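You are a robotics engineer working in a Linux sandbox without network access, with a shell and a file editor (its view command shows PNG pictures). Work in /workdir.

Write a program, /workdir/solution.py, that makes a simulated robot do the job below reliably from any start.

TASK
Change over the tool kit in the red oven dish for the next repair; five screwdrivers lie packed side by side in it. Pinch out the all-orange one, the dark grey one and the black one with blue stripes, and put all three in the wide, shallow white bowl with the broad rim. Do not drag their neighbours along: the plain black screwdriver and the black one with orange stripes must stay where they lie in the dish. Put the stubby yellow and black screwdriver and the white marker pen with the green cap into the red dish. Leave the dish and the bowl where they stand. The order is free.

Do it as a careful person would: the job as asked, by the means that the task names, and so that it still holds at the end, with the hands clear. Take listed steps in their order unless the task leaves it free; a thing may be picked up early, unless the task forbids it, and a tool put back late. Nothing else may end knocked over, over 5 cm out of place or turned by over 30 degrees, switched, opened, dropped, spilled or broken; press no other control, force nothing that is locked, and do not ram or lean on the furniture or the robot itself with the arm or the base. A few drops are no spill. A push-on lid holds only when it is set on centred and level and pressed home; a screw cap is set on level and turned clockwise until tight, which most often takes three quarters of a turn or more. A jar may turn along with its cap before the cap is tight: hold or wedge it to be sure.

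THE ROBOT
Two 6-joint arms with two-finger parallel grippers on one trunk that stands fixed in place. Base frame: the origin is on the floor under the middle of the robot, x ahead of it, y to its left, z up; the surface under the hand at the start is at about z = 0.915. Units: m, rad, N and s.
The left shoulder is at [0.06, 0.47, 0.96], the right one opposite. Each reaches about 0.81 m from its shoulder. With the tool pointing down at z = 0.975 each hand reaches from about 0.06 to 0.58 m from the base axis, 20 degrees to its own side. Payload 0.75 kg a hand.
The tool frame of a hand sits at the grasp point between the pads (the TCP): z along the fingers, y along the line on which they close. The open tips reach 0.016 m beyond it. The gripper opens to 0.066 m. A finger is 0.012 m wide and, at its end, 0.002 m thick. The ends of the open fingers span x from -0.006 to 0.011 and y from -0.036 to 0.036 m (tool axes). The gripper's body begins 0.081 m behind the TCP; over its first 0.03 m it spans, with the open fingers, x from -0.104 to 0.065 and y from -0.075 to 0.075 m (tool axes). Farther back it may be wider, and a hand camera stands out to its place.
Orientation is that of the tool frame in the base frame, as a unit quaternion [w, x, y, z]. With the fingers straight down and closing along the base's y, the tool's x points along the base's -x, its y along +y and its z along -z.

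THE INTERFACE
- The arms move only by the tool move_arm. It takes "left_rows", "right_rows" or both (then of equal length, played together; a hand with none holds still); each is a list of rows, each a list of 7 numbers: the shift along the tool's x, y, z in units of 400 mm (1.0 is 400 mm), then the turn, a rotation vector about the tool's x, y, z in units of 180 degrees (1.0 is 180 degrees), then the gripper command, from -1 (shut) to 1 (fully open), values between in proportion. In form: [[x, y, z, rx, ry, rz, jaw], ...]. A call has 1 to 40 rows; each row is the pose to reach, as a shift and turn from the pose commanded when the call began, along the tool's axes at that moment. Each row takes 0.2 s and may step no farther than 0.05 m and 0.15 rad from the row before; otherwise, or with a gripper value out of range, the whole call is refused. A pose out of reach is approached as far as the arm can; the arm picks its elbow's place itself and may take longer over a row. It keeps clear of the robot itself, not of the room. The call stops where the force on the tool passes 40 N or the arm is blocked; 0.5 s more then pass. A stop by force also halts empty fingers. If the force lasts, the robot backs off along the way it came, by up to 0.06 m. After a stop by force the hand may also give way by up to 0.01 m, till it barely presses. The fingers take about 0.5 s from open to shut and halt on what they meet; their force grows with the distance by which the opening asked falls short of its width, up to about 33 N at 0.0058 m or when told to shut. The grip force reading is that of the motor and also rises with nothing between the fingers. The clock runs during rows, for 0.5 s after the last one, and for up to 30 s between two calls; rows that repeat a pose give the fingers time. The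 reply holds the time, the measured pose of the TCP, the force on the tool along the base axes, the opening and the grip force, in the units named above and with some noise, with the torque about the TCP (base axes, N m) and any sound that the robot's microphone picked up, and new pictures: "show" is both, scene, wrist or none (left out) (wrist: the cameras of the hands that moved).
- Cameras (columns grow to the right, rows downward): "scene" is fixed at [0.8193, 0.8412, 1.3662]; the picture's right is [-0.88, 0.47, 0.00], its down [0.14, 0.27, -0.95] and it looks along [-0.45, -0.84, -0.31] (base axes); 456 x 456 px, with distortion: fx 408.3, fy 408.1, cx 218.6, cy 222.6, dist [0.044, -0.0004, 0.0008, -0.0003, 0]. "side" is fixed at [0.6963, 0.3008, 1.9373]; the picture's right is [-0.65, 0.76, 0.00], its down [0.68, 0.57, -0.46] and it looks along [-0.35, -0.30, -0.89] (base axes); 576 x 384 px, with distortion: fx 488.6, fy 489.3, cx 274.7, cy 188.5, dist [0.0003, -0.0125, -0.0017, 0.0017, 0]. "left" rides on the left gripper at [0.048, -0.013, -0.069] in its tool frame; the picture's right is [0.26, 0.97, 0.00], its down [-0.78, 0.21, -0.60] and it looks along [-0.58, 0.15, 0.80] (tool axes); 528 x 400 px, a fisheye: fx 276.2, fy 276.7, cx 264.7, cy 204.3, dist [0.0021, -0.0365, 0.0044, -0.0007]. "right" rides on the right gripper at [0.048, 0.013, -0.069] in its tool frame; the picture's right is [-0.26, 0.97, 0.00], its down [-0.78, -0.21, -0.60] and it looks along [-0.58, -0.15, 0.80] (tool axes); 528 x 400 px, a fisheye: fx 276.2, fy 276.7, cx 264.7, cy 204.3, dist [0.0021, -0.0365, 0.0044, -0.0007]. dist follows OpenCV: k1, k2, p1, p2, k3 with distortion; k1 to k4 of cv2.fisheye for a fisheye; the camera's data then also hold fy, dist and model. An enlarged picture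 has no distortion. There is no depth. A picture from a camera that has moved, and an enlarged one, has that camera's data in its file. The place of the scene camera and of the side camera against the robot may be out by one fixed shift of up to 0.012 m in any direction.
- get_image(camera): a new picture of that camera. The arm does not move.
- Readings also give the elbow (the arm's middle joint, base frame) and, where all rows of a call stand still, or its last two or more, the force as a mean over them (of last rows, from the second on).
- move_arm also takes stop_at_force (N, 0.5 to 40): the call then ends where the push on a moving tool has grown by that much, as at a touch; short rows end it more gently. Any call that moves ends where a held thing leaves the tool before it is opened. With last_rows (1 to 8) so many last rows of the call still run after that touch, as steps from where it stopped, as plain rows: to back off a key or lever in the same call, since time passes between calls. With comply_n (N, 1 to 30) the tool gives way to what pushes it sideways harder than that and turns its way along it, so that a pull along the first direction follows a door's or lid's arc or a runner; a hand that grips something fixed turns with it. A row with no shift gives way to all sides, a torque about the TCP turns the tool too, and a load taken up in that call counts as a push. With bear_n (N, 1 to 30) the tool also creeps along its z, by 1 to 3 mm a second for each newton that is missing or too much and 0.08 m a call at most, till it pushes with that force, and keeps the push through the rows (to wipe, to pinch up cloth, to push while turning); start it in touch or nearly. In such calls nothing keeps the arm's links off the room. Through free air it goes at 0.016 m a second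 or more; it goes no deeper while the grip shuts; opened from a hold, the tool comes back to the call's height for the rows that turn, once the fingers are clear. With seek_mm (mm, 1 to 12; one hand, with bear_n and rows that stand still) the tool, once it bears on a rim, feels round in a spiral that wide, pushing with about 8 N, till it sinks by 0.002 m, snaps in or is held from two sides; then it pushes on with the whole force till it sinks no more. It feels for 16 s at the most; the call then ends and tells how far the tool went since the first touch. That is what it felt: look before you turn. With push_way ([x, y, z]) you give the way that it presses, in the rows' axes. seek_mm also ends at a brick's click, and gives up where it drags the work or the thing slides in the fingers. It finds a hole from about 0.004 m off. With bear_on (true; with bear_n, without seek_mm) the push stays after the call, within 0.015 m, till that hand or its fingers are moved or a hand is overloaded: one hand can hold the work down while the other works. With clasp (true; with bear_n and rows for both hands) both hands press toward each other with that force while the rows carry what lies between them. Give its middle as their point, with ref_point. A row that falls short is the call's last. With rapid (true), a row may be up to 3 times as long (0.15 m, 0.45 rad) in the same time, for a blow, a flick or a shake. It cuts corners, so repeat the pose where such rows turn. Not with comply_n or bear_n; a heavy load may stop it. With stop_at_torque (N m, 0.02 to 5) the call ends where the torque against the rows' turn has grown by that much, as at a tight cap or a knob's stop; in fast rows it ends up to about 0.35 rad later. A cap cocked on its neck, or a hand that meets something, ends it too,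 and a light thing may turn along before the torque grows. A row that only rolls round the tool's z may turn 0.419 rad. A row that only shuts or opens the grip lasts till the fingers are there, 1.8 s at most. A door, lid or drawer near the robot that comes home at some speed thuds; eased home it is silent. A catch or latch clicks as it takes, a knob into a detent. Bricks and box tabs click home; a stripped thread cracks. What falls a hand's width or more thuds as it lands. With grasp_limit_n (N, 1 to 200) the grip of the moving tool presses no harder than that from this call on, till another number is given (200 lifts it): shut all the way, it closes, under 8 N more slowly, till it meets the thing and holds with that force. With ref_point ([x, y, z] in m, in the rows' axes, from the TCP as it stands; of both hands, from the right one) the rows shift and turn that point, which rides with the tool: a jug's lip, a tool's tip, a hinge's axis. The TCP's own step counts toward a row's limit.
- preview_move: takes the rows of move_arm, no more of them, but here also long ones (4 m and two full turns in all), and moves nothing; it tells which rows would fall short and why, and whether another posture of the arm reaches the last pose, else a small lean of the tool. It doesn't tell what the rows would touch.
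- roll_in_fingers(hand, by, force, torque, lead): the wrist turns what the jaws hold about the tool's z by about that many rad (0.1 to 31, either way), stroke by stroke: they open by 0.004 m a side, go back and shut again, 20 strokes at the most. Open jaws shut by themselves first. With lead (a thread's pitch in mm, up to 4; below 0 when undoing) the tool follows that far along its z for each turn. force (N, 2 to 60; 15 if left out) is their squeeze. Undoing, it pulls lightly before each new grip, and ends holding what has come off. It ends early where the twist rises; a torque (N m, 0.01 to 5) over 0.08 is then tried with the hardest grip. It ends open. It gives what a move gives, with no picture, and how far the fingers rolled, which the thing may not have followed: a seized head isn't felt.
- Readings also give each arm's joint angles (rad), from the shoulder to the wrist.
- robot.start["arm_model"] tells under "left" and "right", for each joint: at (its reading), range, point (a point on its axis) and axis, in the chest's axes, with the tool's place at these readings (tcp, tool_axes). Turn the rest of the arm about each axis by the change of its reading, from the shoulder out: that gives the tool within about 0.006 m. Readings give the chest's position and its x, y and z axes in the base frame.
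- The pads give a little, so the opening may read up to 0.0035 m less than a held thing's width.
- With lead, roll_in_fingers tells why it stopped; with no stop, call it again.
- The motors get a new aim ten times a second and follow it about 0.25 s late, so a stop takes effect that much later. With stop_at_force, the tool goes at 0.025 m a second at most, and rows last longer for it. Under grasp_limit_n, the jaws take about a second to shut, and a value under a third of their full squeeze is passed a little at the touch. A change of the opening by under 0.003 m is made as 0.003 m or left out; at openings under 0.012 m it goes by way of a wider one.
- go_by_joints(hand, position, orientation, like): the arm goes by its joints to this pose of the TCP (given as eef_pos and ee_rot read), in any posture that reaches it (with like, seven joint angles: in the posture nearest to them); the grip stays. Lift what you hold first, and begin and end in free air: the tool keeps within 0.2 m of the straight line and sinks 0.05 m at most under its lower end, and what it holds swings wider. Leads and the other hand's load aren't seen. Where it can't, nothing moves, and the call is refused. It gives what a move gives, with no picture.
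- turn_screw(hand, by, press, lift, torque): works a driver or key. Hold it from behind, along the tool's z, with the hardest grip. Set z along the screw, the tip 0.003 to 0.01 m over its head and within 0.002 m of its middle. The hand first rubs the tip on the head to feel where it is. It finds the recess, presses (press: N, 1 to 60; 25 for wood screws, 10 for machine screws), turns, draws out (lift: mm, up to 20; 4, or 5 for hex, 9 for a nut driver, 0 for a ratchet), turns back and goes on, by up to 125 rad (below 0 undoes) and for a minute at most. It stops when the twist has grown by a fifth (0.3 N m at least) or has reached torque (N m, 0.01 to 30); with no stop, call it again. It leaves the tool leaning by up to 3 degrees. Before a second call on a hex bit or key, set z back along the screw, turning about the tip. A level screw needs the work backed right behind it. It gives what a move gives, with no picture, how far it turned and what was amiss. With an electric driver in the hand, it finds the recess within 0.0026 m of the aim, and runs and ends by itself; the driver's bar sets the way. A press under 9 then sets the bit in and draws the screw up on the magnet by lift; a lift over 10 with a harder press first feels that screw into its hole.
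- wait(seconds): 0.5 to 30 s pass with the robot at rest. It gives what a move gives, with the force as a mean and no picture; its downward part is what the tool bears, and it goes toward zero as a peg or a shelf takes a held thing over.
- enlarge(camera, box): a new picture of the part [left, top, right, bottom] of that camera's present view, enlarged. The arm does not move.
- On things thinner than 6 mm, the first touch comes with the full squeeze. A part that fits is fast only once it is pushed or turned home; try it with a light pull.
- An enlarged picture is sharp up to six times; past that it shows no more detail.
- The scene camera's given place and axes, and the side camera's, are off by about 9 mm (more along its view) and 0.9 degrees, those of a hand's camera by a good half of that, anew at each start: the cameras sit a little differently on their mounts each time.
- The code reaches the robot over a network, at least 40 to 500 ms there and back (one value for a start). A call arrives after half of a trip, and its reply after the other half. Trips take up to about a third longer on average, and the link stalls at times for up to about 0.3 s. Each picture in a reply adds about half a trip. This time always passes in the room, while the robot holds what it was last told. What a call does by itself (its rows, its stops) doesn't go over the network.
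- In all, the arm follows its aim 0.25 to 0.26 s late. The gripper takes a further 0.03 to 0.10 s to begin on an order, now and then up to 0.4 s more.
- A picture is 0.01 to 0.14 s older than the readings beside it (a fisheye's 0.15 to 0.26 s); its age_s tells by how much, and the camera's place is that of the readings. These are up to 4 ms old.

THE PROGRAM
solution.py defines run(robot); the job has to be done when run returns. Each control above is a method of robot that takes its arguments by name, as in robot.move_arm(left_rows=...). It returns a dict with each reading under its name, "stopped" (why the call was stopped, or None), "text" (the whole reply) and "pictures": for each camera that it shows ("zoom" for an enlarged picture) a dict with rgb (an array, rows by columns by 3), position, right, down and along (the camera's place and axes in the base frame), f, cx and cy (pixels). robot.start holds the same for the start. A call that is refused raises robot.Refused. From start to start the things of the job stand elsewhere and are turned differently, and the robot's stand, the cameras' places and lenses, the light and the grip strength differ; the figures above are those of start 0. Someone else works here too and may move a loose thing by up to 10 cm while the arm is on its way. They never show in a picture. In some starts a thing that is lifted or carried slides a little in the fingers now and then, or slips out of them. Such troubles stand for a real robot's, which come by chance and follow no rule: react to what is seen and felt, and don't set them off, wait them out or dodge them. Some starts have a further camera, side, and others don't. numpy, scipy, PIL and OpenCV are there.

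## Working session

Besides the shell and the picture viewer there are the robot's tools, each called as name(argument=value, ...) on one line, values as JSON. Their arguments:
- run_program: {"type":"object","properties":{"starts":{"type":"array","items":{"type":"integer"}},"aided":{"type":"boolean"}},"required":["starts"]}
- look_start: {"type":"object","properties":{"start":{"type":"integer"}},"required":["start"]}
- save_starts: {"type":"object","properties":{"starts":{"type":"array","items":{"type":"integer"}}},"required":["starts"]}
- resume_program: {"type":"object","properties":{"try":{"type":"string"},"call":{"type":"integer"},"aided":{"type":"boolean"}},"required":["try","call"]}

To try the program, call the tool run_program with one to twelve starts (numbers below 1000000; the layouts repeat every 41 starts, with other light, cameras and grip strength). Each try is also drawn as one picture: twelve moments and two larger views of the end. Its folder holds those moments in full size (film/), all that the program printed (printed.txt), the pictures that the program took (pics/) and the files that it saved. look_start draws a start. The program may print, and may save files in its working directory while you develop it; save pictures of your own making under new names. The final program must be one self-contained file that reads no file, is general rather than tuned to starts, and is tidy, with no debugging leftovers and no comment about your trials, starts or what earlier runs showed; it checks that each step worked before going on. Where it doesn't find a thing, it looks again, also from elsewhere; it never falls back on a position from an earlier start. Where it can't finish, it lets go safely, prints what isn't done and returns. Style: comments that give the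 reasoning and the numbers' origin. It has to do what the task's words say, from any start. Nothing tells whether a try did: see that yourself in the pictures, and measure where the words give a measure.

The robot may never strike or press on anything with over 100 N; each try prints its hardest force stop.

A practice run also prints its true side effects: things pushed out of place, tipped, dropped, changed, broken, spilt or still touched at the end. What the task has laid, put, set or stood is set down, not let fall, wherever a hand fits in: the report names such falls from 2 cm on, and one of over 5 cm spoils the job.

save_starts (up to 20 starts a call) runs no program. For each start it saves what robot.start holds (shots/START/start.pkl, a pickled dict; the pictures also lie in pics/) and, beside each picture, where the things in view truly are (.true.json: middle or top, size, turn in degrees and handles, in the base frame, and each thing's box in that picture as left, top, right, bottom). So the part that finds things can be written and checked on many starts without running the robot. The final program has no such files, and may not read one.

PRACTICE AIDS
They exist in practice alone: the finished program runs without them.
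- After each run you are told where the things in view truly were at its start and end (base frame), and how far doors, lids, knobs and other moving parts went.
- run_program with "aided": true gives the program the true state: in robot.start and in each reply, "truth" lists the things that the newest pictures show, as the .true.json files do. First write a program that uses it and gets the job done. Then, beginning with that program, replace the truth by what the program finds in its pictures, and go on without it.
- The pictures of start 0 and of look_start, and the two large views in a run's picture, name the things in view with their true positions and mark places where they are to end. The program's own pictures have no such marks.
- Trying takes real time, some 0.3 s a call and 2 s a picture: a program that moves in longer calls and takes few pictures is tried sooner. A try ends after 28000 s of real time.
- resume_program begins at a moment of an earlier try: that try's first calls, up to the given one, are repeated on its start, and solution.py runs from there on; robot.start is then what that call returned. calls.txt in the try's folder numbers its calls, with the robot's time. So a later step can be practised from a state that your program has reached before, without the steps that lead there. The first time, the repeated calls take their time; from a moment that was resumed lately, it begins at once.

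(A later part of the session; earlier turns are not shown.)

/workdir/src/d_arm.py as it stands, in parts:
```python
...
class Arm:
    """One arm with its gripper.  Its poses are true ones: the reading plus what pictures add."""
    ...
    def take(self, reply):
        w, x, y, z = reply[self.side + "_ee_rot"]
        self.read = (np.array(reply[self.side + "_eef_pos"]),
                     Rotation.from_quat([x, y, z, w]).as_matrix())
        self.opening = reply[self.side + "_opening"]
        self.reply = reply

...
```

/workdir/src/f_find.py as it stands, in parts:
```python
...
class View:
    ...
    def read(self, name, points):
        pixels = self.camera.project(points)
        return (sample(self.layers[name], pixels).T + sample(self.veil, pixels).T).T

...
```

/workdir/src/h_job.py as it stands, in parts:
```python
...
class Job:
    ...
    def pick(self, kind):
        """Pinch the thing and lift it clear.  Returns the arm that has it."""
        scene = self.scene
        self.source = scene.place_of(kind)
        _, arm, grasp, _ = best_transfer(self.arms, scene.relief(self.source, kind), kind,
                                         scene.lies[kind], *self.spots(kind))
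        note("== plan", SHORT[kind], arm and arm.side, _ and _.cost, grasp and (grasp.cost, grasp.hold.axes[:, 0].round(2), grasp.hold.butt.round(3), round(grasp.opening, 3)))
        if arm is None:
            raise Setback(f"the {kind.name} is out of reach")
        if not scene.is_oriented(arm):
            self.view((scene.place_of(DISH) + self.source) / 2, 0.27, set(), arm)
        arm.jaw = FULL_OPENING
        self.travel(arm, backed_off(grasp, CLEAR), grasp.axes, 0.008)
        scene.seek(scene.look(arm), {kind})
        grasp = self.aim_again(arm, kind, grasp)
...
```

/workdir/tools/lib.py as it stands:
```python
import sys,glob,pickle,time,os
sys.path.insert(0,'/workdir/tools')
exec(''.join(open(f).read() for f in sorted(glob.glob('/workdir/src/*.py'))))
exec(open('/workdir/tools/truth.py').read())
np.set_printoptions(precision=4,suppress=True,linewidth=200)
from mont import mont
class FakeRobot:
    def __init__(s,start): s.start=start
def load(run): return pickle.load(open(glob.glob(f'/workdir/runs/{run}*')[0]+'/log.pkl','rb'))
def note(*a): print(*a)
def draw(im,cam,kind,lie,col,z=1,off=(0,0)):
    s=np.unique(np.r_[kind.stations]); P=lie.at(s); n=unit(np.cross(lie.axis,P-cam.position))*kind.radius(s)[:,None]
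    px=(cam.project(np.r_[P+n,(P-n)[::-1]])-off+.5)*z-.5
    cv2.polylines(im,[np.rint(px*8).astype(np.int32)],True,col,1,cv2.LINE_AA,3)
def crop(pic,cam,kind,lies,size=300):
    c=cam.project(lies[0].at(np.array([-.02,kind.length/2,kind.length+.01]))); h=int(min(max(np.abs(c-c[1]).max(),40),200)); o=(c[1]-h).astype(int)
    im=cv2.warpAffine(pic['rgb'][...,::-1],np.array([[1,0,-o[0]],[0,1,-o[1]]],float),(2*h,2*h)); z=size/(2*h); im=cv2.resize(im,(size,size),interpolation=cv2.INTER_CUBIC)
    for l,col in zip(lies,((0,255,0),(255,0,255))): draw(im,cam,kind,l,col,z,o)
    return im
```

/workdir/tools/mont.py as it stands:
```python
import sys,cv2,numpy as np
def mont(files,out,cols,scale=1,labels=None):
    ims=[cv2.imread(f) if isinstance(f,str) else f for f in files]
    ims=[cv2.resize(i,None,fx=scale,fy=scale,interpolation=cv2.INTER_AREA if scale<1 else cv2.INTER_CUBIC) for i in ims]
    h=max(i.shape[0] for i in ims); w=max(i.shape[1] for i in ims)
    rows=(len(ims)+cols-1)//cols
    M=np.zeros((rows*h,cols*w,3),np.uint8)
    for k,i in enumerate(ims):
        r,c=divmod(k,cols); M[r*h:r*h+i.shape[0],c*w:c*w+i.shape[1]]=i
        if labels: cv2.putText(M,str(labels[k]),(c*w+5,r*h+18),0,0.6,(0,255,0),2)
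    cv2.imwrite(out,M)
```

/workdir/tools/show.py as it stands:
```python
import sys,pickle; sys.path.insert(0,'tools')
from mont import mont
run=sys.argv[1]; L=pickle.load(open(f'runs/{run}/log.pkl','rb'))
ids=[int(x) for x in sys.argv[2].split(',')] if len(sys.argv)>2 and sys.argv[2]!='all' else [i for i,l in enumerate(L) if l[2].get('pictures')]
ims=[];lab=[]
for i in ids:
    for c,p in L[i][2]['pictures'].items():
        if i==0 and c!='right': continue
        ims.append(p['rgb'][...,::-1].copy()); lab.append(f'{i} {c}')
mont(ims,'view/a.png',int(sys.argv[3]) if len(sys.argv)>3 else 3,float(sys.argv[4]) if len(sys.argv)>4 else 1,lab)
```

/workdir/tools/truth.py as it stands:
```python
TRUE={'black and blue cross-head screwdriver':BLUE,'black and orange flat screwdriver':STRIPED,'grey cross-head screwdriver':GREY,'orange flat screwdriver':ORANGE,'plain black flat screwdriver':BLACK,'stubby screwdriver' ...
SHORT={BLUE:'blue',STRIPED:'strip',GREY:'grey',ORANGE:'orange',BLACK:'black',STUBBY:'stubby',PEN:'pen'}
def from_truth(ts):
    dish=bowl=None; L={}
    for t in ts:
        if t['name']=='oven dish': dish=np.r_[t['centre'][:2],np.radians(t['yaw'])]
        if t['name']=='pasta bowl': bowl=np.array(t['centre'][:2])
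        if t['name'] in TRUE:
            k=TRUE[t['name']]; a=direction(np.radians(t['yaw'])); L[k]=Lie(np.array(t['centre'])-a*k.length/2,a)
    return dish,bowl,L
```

```bash
cd /workdir && sed -i "s/grasp and (grasp.cost, grasp.hold.axes\[:, 0\].round(2), grasp.hold.butt.round(3), round(grasp.opening, 3)))/*((grasp.cost, grasp.hold.axes[:, 0].round(2), grasp.hold.butt.round(3), grasp.opening) if grasp else ()))/" src/h_job.py; grep -v "^ *File\|^    \|^Trace" runs/014_start0/notes.txt | sed 's/err=\[[^]]*\]//' | cut -c1-230 | head -90
```

```text
  0 look l z=1.159  lost=['strip', 'orange', 'red d', 'blue', 'grey', 'pen', 'white', 'black', 'stubby']
  0 seek l z=1.159  lost=['strip', 'orange', 'red d', 'blue', 'grey', 'pen', 'white', 'black', 'stubby']
  0 look r z=1.162  lost=['strip', 'orange', 'blue', 'grey', 'pen', 'black', 'stubby'] bowl[ 0 -1]
  0 seek r z=1.162  lost=['strip', 'orange', 'blue', 'grey', 'black'] bowl[ 0 -1] stubby 0.83[-1 -2 -2] pen 0.89[-3  1  0]
  2 look r z=1.115  lost=['strip', 'orange', 'blue', 'grey', 'black'] bowl[-1  0] stubby 0.92[ 1  4 -3]
  2 seek r z=1.115  lost=['grey', 'black'] bowl[-1  0] stubby 0.92[ 1  4 -3] blue 0.77[ 1  4 -4] strip 0.76[ 0  2 -2] orange 0.68[-1  1 -2]
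  4 look r z=1.115  lost=['grey', 'black'] bowl[-1  0] blue 0.78[-2  4 -5] strip 0.71[ 1  3 -3] orange 0.69[-1  2 -3] stubby 0.97[ 1  3 -2]
  4 seek r z=1.115  lost=['grey', 'black'] bowl[-1  0] blue 0.78[-2  4 -5] strip 0.71[ 1  3 -3] orange 0.69[-1  2 -3] stubby 0.97[ 1  3 -2]
  6 look r z=1.169  lost=['grey', 'black'] bowl[-1  0] blue 0.82[ 0  4 -4] strip 0.79[-1  3 -4] orange 0.73[-1  1 -3] stubby 0.98[ 1  4 -3]
  6 seek r z=1.169  lost=[] bowl[-1  0] blue 0.82[ 0  4 -4] strip 0.79[-1  3 -4] orange 0.73[-1  1 -3] stubby 0.98[ 1  4 -3] grey 0.65[ 2  2 -3] black 0.59[ 1  1 -3]
  6 == plan blue right 10.4456 (np.float64(7.09939316880746), array([-0.97,  0.  , -0.26]), array([0.116, 0.   , 0.04 ]), np.float64(0.017))
  9 look r z=1.039  lost=[] bowl[-1  0] blue 0.56[-2  0 -3] strip 0.67[-2 -1 -3] orange 0.86[ 0 -2 -4] grey 0.62[-3 -1 -4] black 0.92[ 1 -3 -4] stubby 0.97[ 2  2 -2]
  9 seek r z=1.039  lost=[] bowl[-1  0] blue 0.56[-2  0 -3] strip 0.67[-2 -1 -3] orange 0.86[ 0 -2 -4] grey 0.62[-3 -1 -4] black 0.92[ 1 -3 -4] stubby 0.97[ 2  2 -2]
  9 again True 1.3938 [-3.987   2.3419  0.6798]
 12 look r z=0.974  lost=[] bowl[-1  0] blue 0.61[-1 -1 -4] strip 0.70[ 0  0 -3] orange 0.70[ 0 -4 -3] grey 0.66[-2 -2 -4]
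 12 again True 2.6163 [-0.5053 -0.9745 -1.2546]
 13 at grasp [0.1087 0.5175 0.7702]
 14 shut 0.0026 0.0052 32.4000
 16 release 11.3154 [ 0.6235 -0.1395  0.9682]
 18 look r z=1.112  lost=[] bowl[-1  0] strip 0.87[0 0 0] orange 0.93[ 0 -1 -1] grey 0.70[ 1 -2 -3] HELD[ 0  4 -5]
 18 inhand 0.3197 3.4377 [ 2.3799  0.     -9.7174]
 18 release 12.1164 [ 0.6449 -0.1463  0.9668]
 21 at release [-0.1493  1.2153  3.7606]
 27 look r z=1.063  lost=['blue'] bowl[-1  0]
 27 seek r z=1.063  lost=[] bowl[-1  0] blue 0.89[-1  0  0]
 27 == plan grey right 14.6450 (np.float64(9.50856059219829), array([-1.  ,  0.  , -0.09]), array([0.113, 0.   , 0.02 ]), np.float64(0.025))
 30 look r z=1.047  lost=[] bowl[-1 -1] strip 0.80[0 0 1] orange 0.86[ 0 -1 -3] grey 0.63[ 0 -1 -5] black 0.88[ 1 -3 -4]
 30 seek r z=1.047  lost=[] bowl[-1 -1] strip 0.80[0 0 1] orange 0.86[ 0 -1 -3] grey 0.63[ 0 -1 -5] black 0.88[ 1 -3 -4]
 30 again True 15.4857 [ 1.9664  0.3543 -1.4535]
 33 look r z=0.970  lost=[] bowl[-1 -1] orange 0.84[-2 -1 -4] grey 0.62[ 1  0 -5] black 0.84[-1 -3 -4]
 33 again True 15.4857 [ 0.8311 -0.4953  0.    ]
 35 at grasp [ 1.2725 -0.9581  2.5324]
 36 shut 0.0023 0.0052 33.2000
 38 release 14.5290 [ 0.6325 -0.1476  0.9742]
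 40 look r z=1.105  lost=[] bowl[ 0 -1] strip 0.96[ 1 -1  0] HELD[ 4  3 -5]
 40 inhand 0.2221 1.1459 [-1.7654  0.     -2.3324]
 40 release 14.9270 [ 0.6318 -0.1439  0.9744]
 43 at release [ 0.112  -0.9155  3.0722]
 49 look r z=1.068  lost=[] bowl[ 0 -1] blue 0.75[-1 -1 -1] grey 0.52[  8 -21  20]
 49 seek r z=1.068  lost=[] bowl[ 0 -1] blue 0.75[-1 -1 -1] grey 0.61[3 3 0]
 49 == plan orange right 8.5987 (np.float64(17.035770263186155), array([ 0.82, -0.  , -0.57]), array([-0.077,  0.   ,  0.063]), np.float64(0.025))
 51 look r z=1.040  lost=[] bowl[ 0 -1]
 51 seek r z=1.040  lost=[] bowl[ 0 -1]
 51 again False 15.9163 [ 0.2135 -0.9865  0.    ]
 54 look r z=0.975  lost=[] bowl[ 0 -1]
 54 again False 15.9163 [-0.0123  0.0506  0.    ]
 58 at grasp [1.1467 0.8395 6.8646]
 59 shut 0.0043 0.0052 33.2000
 61 release 9.3299 [ 0.6126 -0.1078  0.9716]
 63 look r z=1.091  lost=[] bowl[ 0 -1] strip 0.96[-5  0  0] grey 0.59[11 -3  0] HELD[-5  0 -2]
 63 inhand 0.0961 -0.5730 [-2.6368  0.     -1.1997]
 63 release 11.7106 [ 0.6101 -0.1012  0.9729]
 65 look r z=1.084  lost=[] bowl[ 0 -1] strip 0.99[-3  1  0] grey 0.57[11 -4  1] HELD[-7  1  1]
 65 inhand 0.0512 1.1459 [-1.6865  0.      1.1938]
 65 release 11.9697 [ 0.6078 -0.0836  0.967 ]
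 67 look r z=1.086  lost=[] bowl[ 0 -1] grey 0.55[ 9 -3  0] HELD[-7  6  2]
 67 inhand 0.0600 -0.5730 [-1.944   0.     -1.0993]
 67 release 12.1109 [ 0.6073 -0.0942  0.9702]
 70 at release [-0.1783 -0.9943  0.0492]
 75 look r z=1.066  lost=['orange'] bowl[ 0 -1] blue 0.73[-1  1 -1] grey 0.47[15  6  0]
 75 seek r z=1.066  lost=[] bowl[ 0 -1] blue 0.73[-1  1 -1] grey 0.47[15  6  0] orange 0.68[-62  52  -8]
 75 == plan stubby right 0.4000 (np.float64(0.20601171066303953), array([-0.97,  0.  , -0.26]), array([0.024, 0.   , 0.011]), np.float64(0.052))
 78 look r z=1.047  lost=[] bowl[ 0 -1] blue 0.67[ 1  0 -1] grey 0.55[21  0  1] stubby 0.95[-4  0 -5]
 78 seek r z=1.047  lost=[] bowl[ 0 -1] blue 0.67[ 1  0 -1] grey 0.55[21  0  1] stubby 0.95[-4  0 -5]
 78 again True 6.3278 [-2.0413  5.7012 -2.4946]
 82 look r z=0.967  lost=[] bowl[ 0 -1] stubby 0.97[-4 -3 -6]
 82 again True 6.4992 [-2.4908  0.1181 -1.4599]
 83 at grasp [ 0.4505 -0.8921  1.5808]
 84 shut 0.0271 0.0320 33.3000
 86 release 0.4000 [ 0.4167 -0.129   0.9421]
 90 look r z=1.059  lost=[] bowl[ 0 -1] black 0.79[ 2 -5 -2] HELD[ 2  2 -2]
 90 inhand 0.5581 -6.3025 [0.894  0.     3.8478]
 90 release 0.4000 [ 0.4191 -0.1348  0.9422]
 94 look r z=1.054  lost=[] bowl[ 0 -1] strip 0.89[2 0 2] HELD[ 2  1 -2]
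 94 inhand 0.4407 -0.5730 [-1.1979  0.      0.3018]
 94 release 0.4000 [ 0.3852 -0.1332  0.9427]
 98 look r z=1.052  lost=[] bowl[ 0 -1] strip 1.00[-3  2  2] black 0.93[-4  1 -1] HELD[-2  2  2]
 98 inhand 0.7623 2.2918 [-0.3123  0.     -0.4985]
 98 release 0.4000 [ 0.384  -0.1344  0.9435]
101 at release [-0.0412  0.084   2.4184]
106 look r z=1.115  lost=[] bowl[ 0 -1] strip 0.98[3 0 3] black 0.81[ 3 -4 -1] stubby 0.94[-1  2  2]
106 seek r z=1.115  lost=[] bowl[ 0 -1] strip 0.98[3 0 3] black 0.81[ 3 -4 -1] stubby 0.96[-1  3 -1]
106 == plan pen left 1.5198 (np.float64(1.6283005192429358), array([ 0.91, -0.  ,  0.42]), array([-0.058,  0.   , -0.018]), np.float64(0.037))
110 look l z=1.169  lost=['orange'] bowl[ 0 -1] strip 0.80[ 1 -2  2] pen 0.91[-2  0  0]
112 look l z=1.040  lost=['orange'] bowl[ 0 -1] pen 0.90[-1  0  3]
112 seek l z=1.040  lost=['orange'] bowl[ 0 -1] pen 0.90[-1  0  3]
112 again True 0.0000 [-2.4706 -1.7673  2.7679]
115 look l z=0.966  lost=['orange'] bowl[ 0 -1] pen 0.86[0 0 5]
115 again True 0.0000 [-0.1998 -1.1292  2.3917]
116 at grasp [-0.0395 -0.3371  0.1478]
```

```bash
cd /workdir && python - <<'EOF'
import pickle
L=pickle.load(open('runs/014_start0/log.pkl','rb')); print([i for i,l in enumerate(L) if l[2].get('pictures')])
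EOF
python tools/show.py 014_start0 $(python -c "
import pickle
L=pickle.load(open('runs/014_start0/log.pkl','rb')); print(','.join([str(i) for i,l in enumerate(L) if l[2].get('pictures')][1:17]))") 4 0.9
```

```text
[0, 2, 4, 6, 9, 12, 18, 27, 30, 33, 40, 49, 51, 54, 63, 65, 67, 75, 78, 82, 90, 94, 98, 106, 110, 112, 115, 123, 132]
```

View /workdir/view/a.png

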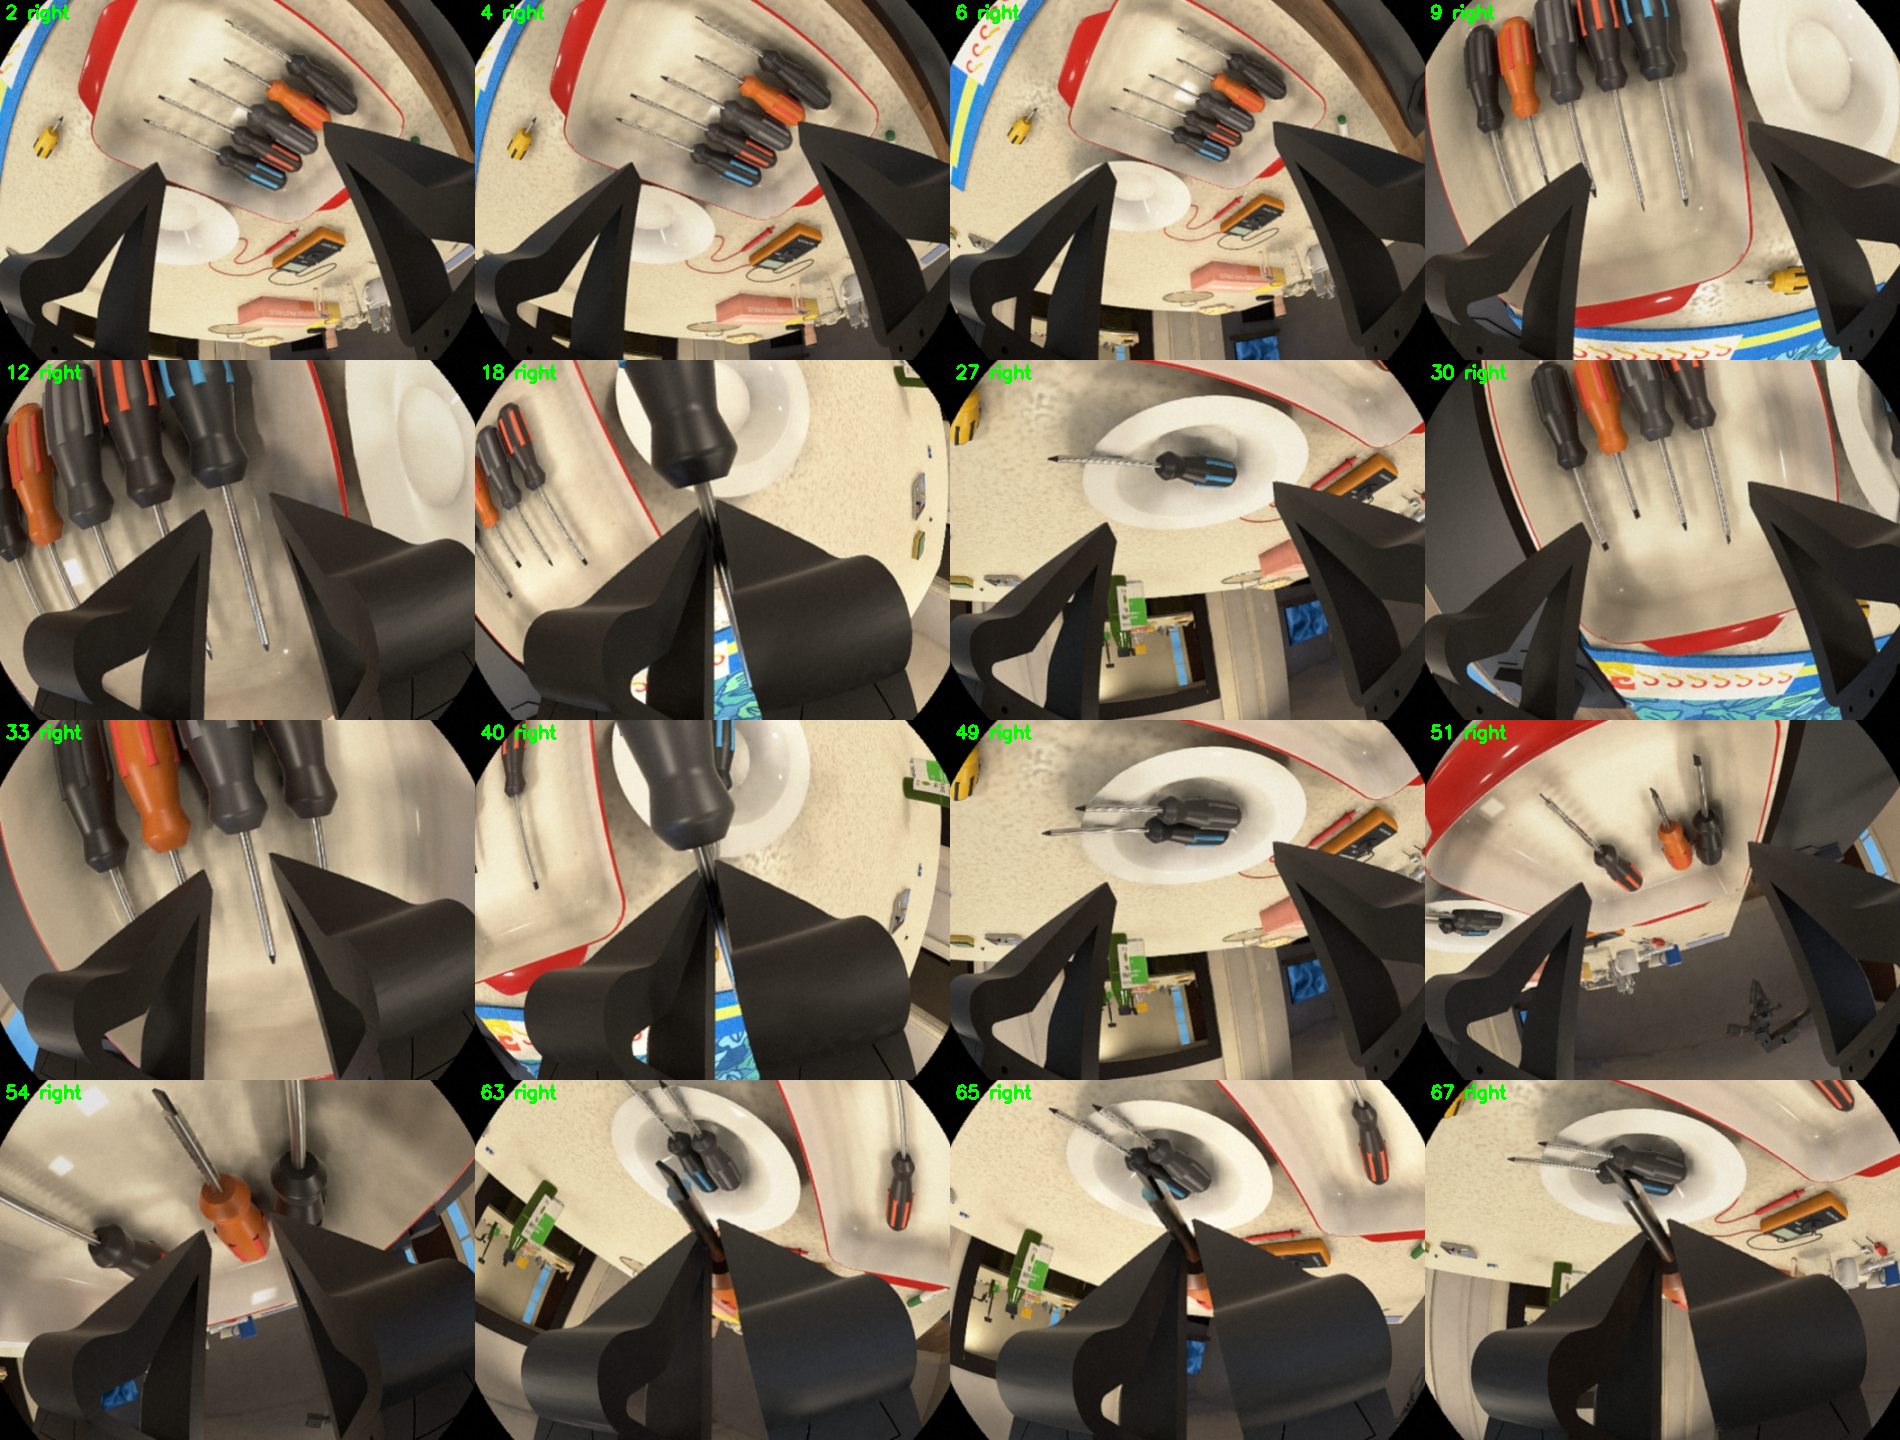

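```bash
cd /workdir && cat > tools/n.sh <<'EOF'
#!/bin/sh
# n.sh RUN FROM TO : notes
awk -v a=${2:-0} -v b=${3:-9999} '$1+0>=a && $1+0<=b' /workdir/runs/$1/notes.txt | sed 's/err=\[[^]]*\]//; s/lost=\[\] //; s/np.float64//g; s/array//g; s/  */ /g' | cut -c1-${4:-200}
EOF
chmod +x tools/n.sh; tools/n.sh 014_start4 40 | grep -v "seek\|again"
```

```text
 41 look r z=0.979 lost=['pen'] bowl[ 0 -1]
 42 at grasp [-0.2336 -0.7809 2.6002]
 43 shut 0.0000 0.0052 26.0000
 44 SETBACK the fingers missed the dark grey screwdriver
 48 look r z=1.125 lost=['grey', 'pen'] bowl[ 0 -1] strip 0.85[2 0 0] orange 0.68[ 1 2 -2] black 0.33[ 3 -10 -5] stubby 0.87[ 1 2 -1]
 48 == plan grey right 8.6352 ((9.794112332315478), ([ 0.94, -0. , -0.34]), ([-0.1 , 0. , 0.048]), (0.025))
 50 look r z=1.040 lost=['pen'] bowl[ 0 -1] strip 0.78[1 0 1] orange 0.73[-3 0 -4] grey 0.47[-3 1 -4]
 53 look r z=0.973 lost=['pen'] bowl[ 0 -1]
 57 at grasp [0.0632 1.2065 3.7596]
 58 shut 0.0043 0.0052 33.2000
 60 release 8.8529 [ 0.6002 -0.1163 0.9723]
 63 look r z=1.102 lost=['pen'] bowl[-7 3] blue 0.89[-5 4 -1] stubby 0.98[-7 9 -2] HELD[-7 9 -2]
 63 inhand 0.1669 3.4377 [2.1676 0. 6.3352]
 63 release 7.6236 [ 0.5992 -0.1158 0.9714]
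 66 at release [-0.5557 2.4739 4.2185]
 71 look r z=1.070 lost=['grey', 'pen'] bowl[-5 -1] blue 0.79[-6 2 -2] stubby 0.94[-4 2 -2]
 71 == plan orange right 12.0759 ((9.851255189458335), ([ 0.94, -0. , -0.34]), ([-0.089, 0. , 0.044]), (0.025))
 73 look r z=1.041 lost=['pen'] bowl[-3 -1] strip 0.93[-1 2 -1] orange 0.81[-3 0 -5] black 0.65[-3 -1 -6]
 76 look r z=0.972 lost=['pen'] bowl[-3 -1] orange 0.92[-5 1 -5]
 77 at grasp [0.1713 0.2638 2.7247]
 78 shut 0.0043 0.0052 33.3000
 80 release 12.0610 [ 0.6151 -0.1361 0.972 ]
 82 look r z=1.090 lost=['pen'] bowl[-4 -1] blue 0.78[-5 2 -3] grey 0.65[-5 -3 1] stubby 0.98[-4 7 -3] HELD[-5 8 -2]
 82 inhand 0.1122 1.1459 [ 3.5509 -0. 0.7634]
 82 release 10.9463 [ 0.6179 -0.133 0.9707]
 85 at release [-1.1347 -0.2481 1.7984]
 90 look r z=1.068 lost=['pen', 'orange'] bowl[-4 -1] blue 0.79[-7 1 -4] grey 0.45[-9 -4 1] stubby 0.94[-3 4 -4]
 90 == plan stubby right 0.4826 ((4.505968497333983), ([ 0.71, -0. , -0.71]), ([-0.011, 0. , 0.021]), (0.052))
 92 look r z=1.031 lost=['pen'] bowl[-2 -1]
 95 look r z=0.967 lost=['pen'] bowl[-2 -1]
 96 at grasp [-1.1219 0.2173 1.6914]
 97 shut 0.0272 0.0320 33.1000
 99 release 0.5044 [ 0.3963 -0.1701 0.9444]
103 SETBACK the right hand did not get to its place
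109 look r z=1.208 lost=['pen', 'stubby'] bowl[-3 -1] strip 0.80[1 0 0] black 0.74[ 1 4 -6]
111 look r z=1.164 lost=['pen'] bowl[-3 -1] strip 0.94[0 1 0] black 0.69[-1 3 -5]
114 look r z=1.196 lost=['pen'] bowl[-3 -1] blue 0.74[-5 4 -4] orange 0.57[ 2 -2 -1] grey 0.51[ -7 -16 3] stubby 0.54[14 -9 25]
117 look r z=1.120 lost=['pen'] bowl[-2 -1] blue 0.74[-2 4 -4] orange 0.66[-2 -1 -1] grey 0.41[ -6 -22 3]
120 look r z=1.167 lost=['pen'] bowl[-2 -1] strip 0.79[2 2 1]
125 look l z=1.191 lost=['pen'] bowl[-2 -1]
127 look l z=1.170 lost=['pen'] bowl[-2 -1]
129 look l z=1.078 lost=['pen'] bowl[-2 -1]
133 look r z=1.206 lost=['pen'] bowl[-2 -1]
137 look r z=1.114 lost=['pen'] bowl[-2 -1] blue 0.67[-6 3 -4] orange 0.56[-4 -1 -1] grey 0.31[ -4 -32 4]
140 look r z=1.189 lost=['pen'] bowl[-2 -1]
144 look l z=1.121 lost=['pen'] bowl[-2 -1]
149 look r z=1.089 lost=['pen'] bowl[-2 -1]
154 look l z=1.194 lost=['pen'] bowl[-2 -1]
154 == plan pen left 0.4423 ((5.262759615498886), ([ 0.97, -0. , -0.26]), ([-0.062, 0. , 0.03 ]), (0.037))
158 look l z=1.037 lost=['pen'] bowl[-2 -1]
161 look l z=0.970 bowl[-2 -1] pen 0.81[ 0 -6 1]
163 at grasp [ 0.7104 1.2146 -0.364 ]
164 shut 0.0155 0.0170 33.4000
166 release 0.6533 [ 0.3676 -0.0383 0.9433]
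168 look l z=1.056 bowl[-2 -1] black 0.70[ 5 2 -6] stubby 0.36[ 0 0 25] HELD[4 0 0]
168 inhand 0.4335 -2.2918 [-4.5639 0. -0.7899]
168 release 0.8935 [ 0.3667 -0.0347 0.9442]
171 at release [ 0.1862 -0.2006 0.9849]
176 look l z=1.088 bowl[-2 -1] strip 0.92[2 1 0] black 0.71[ 5 2 -5] stubby 0.50[ 0 -5 25] pen 0.83[ 3 -1 1]
178 cpu 45.7472
```

View /workdir/runs/014_start4/film.png

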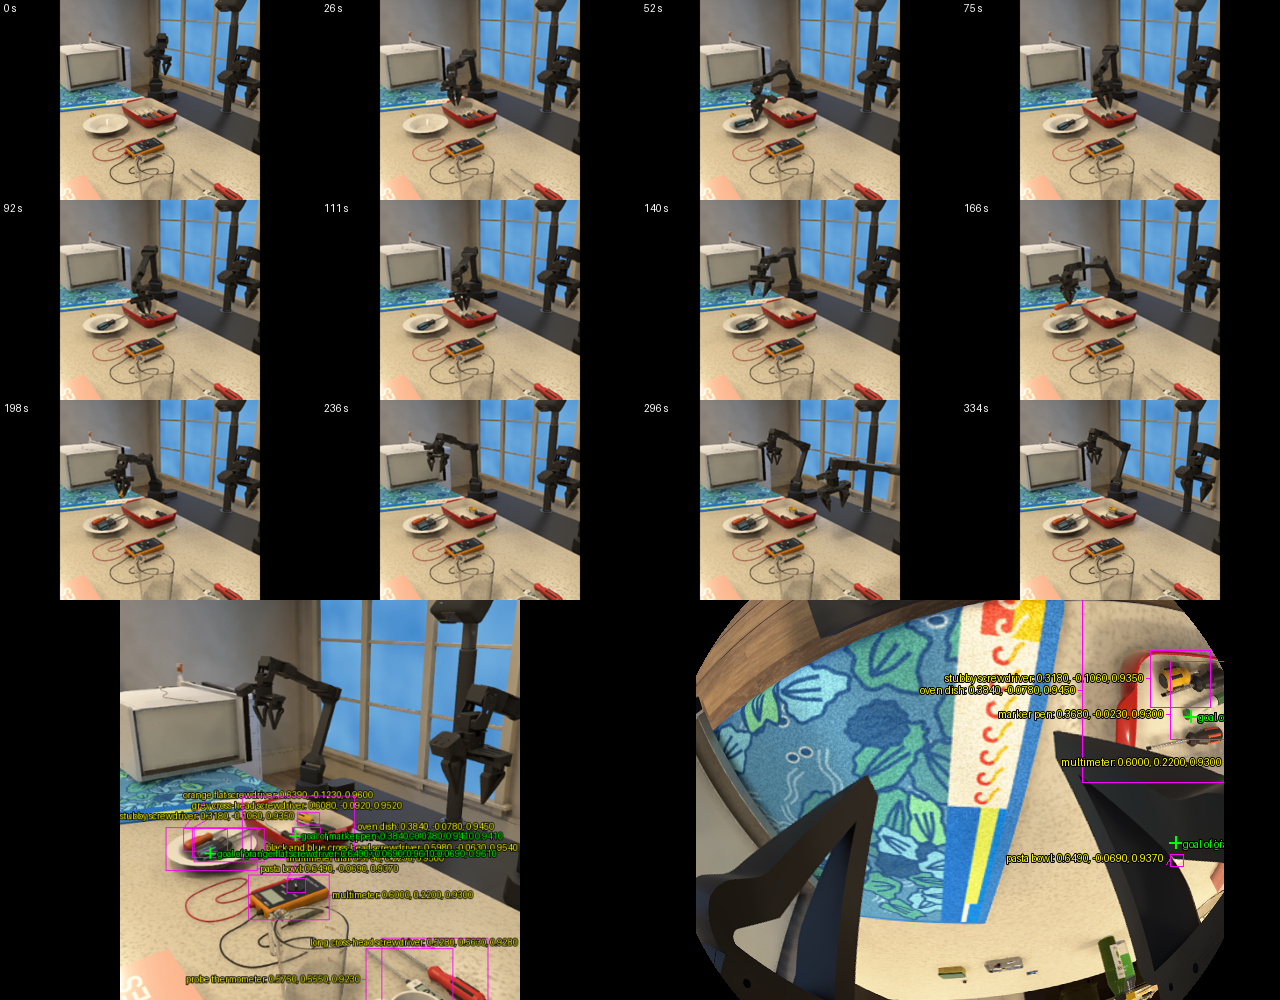

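```bash
cd /workdir && tools/n.sh 014_start4 0 41 | grep -v "seek"; cat > tools/calls.py <<'EOF'
exec(open('/workdir/tools/lib.py').read())
L=load(sys.argv[1]); a,b=int(sys.argv[2]),int(sys.argv[3])
arms={h:Arm(FakeRobot(L[0][2]),h) for h in('left','right')}
for i in range(a,b+1):
    m,kw,r=L[i]
    for h in arms:
        if h+'_rows' in kw:
            A=arms[h]; A.take(r); print(i,h[0],len(kw[h+'_rows']),A.read[0].round(3),'z',A.read[1][:,2].round(2),'q',np.array(r[h+'_joint angles']).round(2),'F',np.array(r[h+'_force']).round(0),round(r[h+'_opening'],4),r['stopped'] or '',[l for l in r['text'].split('\n') if not l.startswith(('left','right','chest','time','truth')) and 'pics' not in l][:2])
EOF
python tools/calls.py 014_start4 98 105 | cut -c1-330;  python tools/calls.py 014_start4 53 60 | cut -c1-230; python tools/show.py 014_start4 38,41,50,53,125,154,158,161,90 3 1
```

```text
 0 look l z=1.159 lost=['strip', 'grey', 'red d', 'blue', 'pen', 'orange', 'white', 'black', 'stubby']
 0 look r z=1.162 lost=['strip', 'grey', 'blue', 'pen', 'orange', 'black', 'stubby'] bowl[-1 -1]
 2 look r z=1.115 lost=['strip', 'grey', 'blue', 'pen', 'orange', 'black', 'stubby'] bowl[-1 0]
 4 look r z=1.118 lost=['grey', 'pen', 'black'] bowl[-1 0] blue 0.64[-1 5 -5] strip 0.65[ 0 2 -2] orange 0.61[-1 2 -4] stubby 0.90[ 0 2 -2]
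 4 == plan blue right 7.3599 ((12.772728110892402), ([-0.97, 0. , -0.26]), ([0.116, 0. , 0.04 ]), (0.017))
 7 look r z=1.038 lost=['pen'] bowl[-1 0] blue 0.48[ 0 0 -4] strip 0.57[-1 -2 0] orange 0.83[ 0 -2 -5] grey 0.52[ 0 -2 -5] black 0.84[ 1 -2 -6]
 7 again True 2.6306 [-5.4933 -1.0587 0.602 ]
 10 look r z=0.971 lost=['pen'] bowl[-1 0] blue 0.60[ 0 0 -4] strip 0.72[ 0 -1 -1] orange 0.63[-3 -5 -4] grey 0.56[ 0 -4 -4] black 0.67[ 1 -9 -7]
 10 again True 2.6306 [0. 0. 0.]
 11 at grasp [-2.0416 -0.6314 1.8675]
 12 shut 0.0027 0.0052 33.4000
 14 release 8.2736 [ 0.5849 -0.0859 0.9665]
 18 look r z=1.109 lost=['pen'] bowl[-1 0] HELD[-7 1 -5]
 18 inhand 0.3097 -9.1673 [-7.5111 0. 19.2541]
 18 release 3.1795 [ 0.5882 -0.0818 0.9655]
 21 at release [-0.3587 -1.0049 -3.1332]
 27 look r z=1.070 lost=['pen'] bowl[-1 -1] blue 0.76[-5 2 -4] stubby 0.93[ 0 1 -2]
 27 == plan grey right 5.8233 ((10.136752747709828), ([ 0.87, -0. , -0.5 ]), ([-0.092, 0. , 0.065]), (0.025))
 29 look r z=1.041 lost=['pen'] bowl[-1 -1]
 29 again False 5.3143 [ 0.2515 -1.6665 -0. ]
 32 look r z=0.977 lost=['pen'] bowl[-1 -1]
 32 again False 5.3143 [0. 0. 0.]
 34 SETBACK the right hand did not get to its place
 36 == plan grey right 6.3129 ((10.40518330343044), ([ 0.82, -0. , -0.57]), ([-0.087, 0. , 0.073]), (0.025))
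 38 look r z=1.042 lost=['pen'] bowl[ 0 -1]
 38 again False 5.2857 [-0.0206 0.0469 0. ]
 41 look r z=0.979 lost=['pen'] bowl[ 0 -1]
 41 again False 5.2857 [0. 0. 0.]
98 r 3 [ 0.638 -0.254  0.964] z [ 0.03  0.79 -0.61] q [ 0.1   0.93  0.    0.66  0.91  1.45 -1.43] F [-2.  2. -9.] 0.0272  []
99 r 4 [ 0.615 -0.257  1.055] z [ 0.05  0.79 -0.61] q [ 0.1   0.77  0.    0.66  0.9   1.53 -1.31] F [ 1.  2. -8.] 0.027  []
100 r 20 [ 0.507 -0.158  1.066] z [ 0.14  0.16 -0.98] q [0.59 0.6  0.   0.68 0.06 1.66 0.34] F [-23. -16. -14.] 0.027  []
101 r 20 [ 0.411 -0.106  1.052] z [ 0.17 -0.37 -0.91] q [ 0.94  0.88  0.    0.24 -0.45  2.18  1.3 ] F [-4. -8. -1.] 0.027  []
102 r 6 [ 0.373 -0.113  1.036] z [ 0.25 -0.56 -0.79] q [ 1.06  0.72  0.    0.7  -0.59  2.08  1.78] F [16. 27.  5.] 0.027  []
103 r 7 [ 0.284 -0.136  1.016] z [ 0.11 -0.7  -0.71] q [ 1.16  0.59  0.    1.05 -0.46  2.15  2.39] F [10. 22.  1.] 0.027  []
104 r 1 [ 0.283 -0.138  1.017] z [ 0.1  -0.71 -0.7 ] q [ 1.17  0.59  0.    1.05 -0.47  2.16  2.39] F [ 2.  2. -5.] 0.033  []
105 r 1 [ 0.285 -0.144  1.037] z [ 0.1  -0.69 -0.72] q [ 1.16  0.55  0.    1.04 -0.47  2.19  2.36] F [-1. -1. -9.] 0.033  []
53 r 1 [ 0.401 -0.098  0.973] z [ 0.    0.42 -0.91] q [ 0.7   0.33  0.    1.48  0.38  1.07 -1.13] F [3. 2. 6.] 0.026  []
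54 r 4 [ 0.398 -0.1    0.941] z [ 0.    0.43 -0.9 ] q [ 0.7   0.35  0.    1.56  0.41  0.97 -1.19] F [ 5.  3. 10.] 0.0262  []
55 r 1 [ 0.399 -0.1    0.941] z [-0.    0.43 -0.9 ] q [ 0.7   0.35  0.    1.56  0.4   0.98 -1.18] F [-16. -11.   6.] 0.0265  []
56 r 1 [ 0.399 -0.1    0.942] z [ 0.    0.43 -0.9 ] q [ 0.7   0.35  0.    1.55  0.4   0.98 -1.18] F [-10.  -6.  14.] 0.0267  []
57 r 1 [ 0.4   -0.1    0.941] z [ 0.    0.43 -0.9 ] q [ 0.7   0.35  0.    1.55  0.4   0.98 -1.18] F [-7. -5. 18.] 0.027  []
58 r 1 [ 0.4   -0.099  0.94 ] z [ 0.    0.43 -0.9 ] q [ 0.7   0.36  0.    1.55  0.41  0.97 -1.19] F [-9. -5. 14.] 0.0043  []
59 r 3 [ 0.407 -0.104  0.958] z [-0.01  0.4  -0.92] q [ 0.69  0.36  0.    1.48  0.37  1.07 -1.15] F [ -2.  -0. -10.] 0.0043  []
60 r 5 [ 0.4   -0.098  1.09 ] z [ 0.    0.43 -0.9 ] q [ 0.7   0.3   0.    1.13  0.34  1.42 -1.  ] F [ -9.  -8. -10.] 0.0043  []
```

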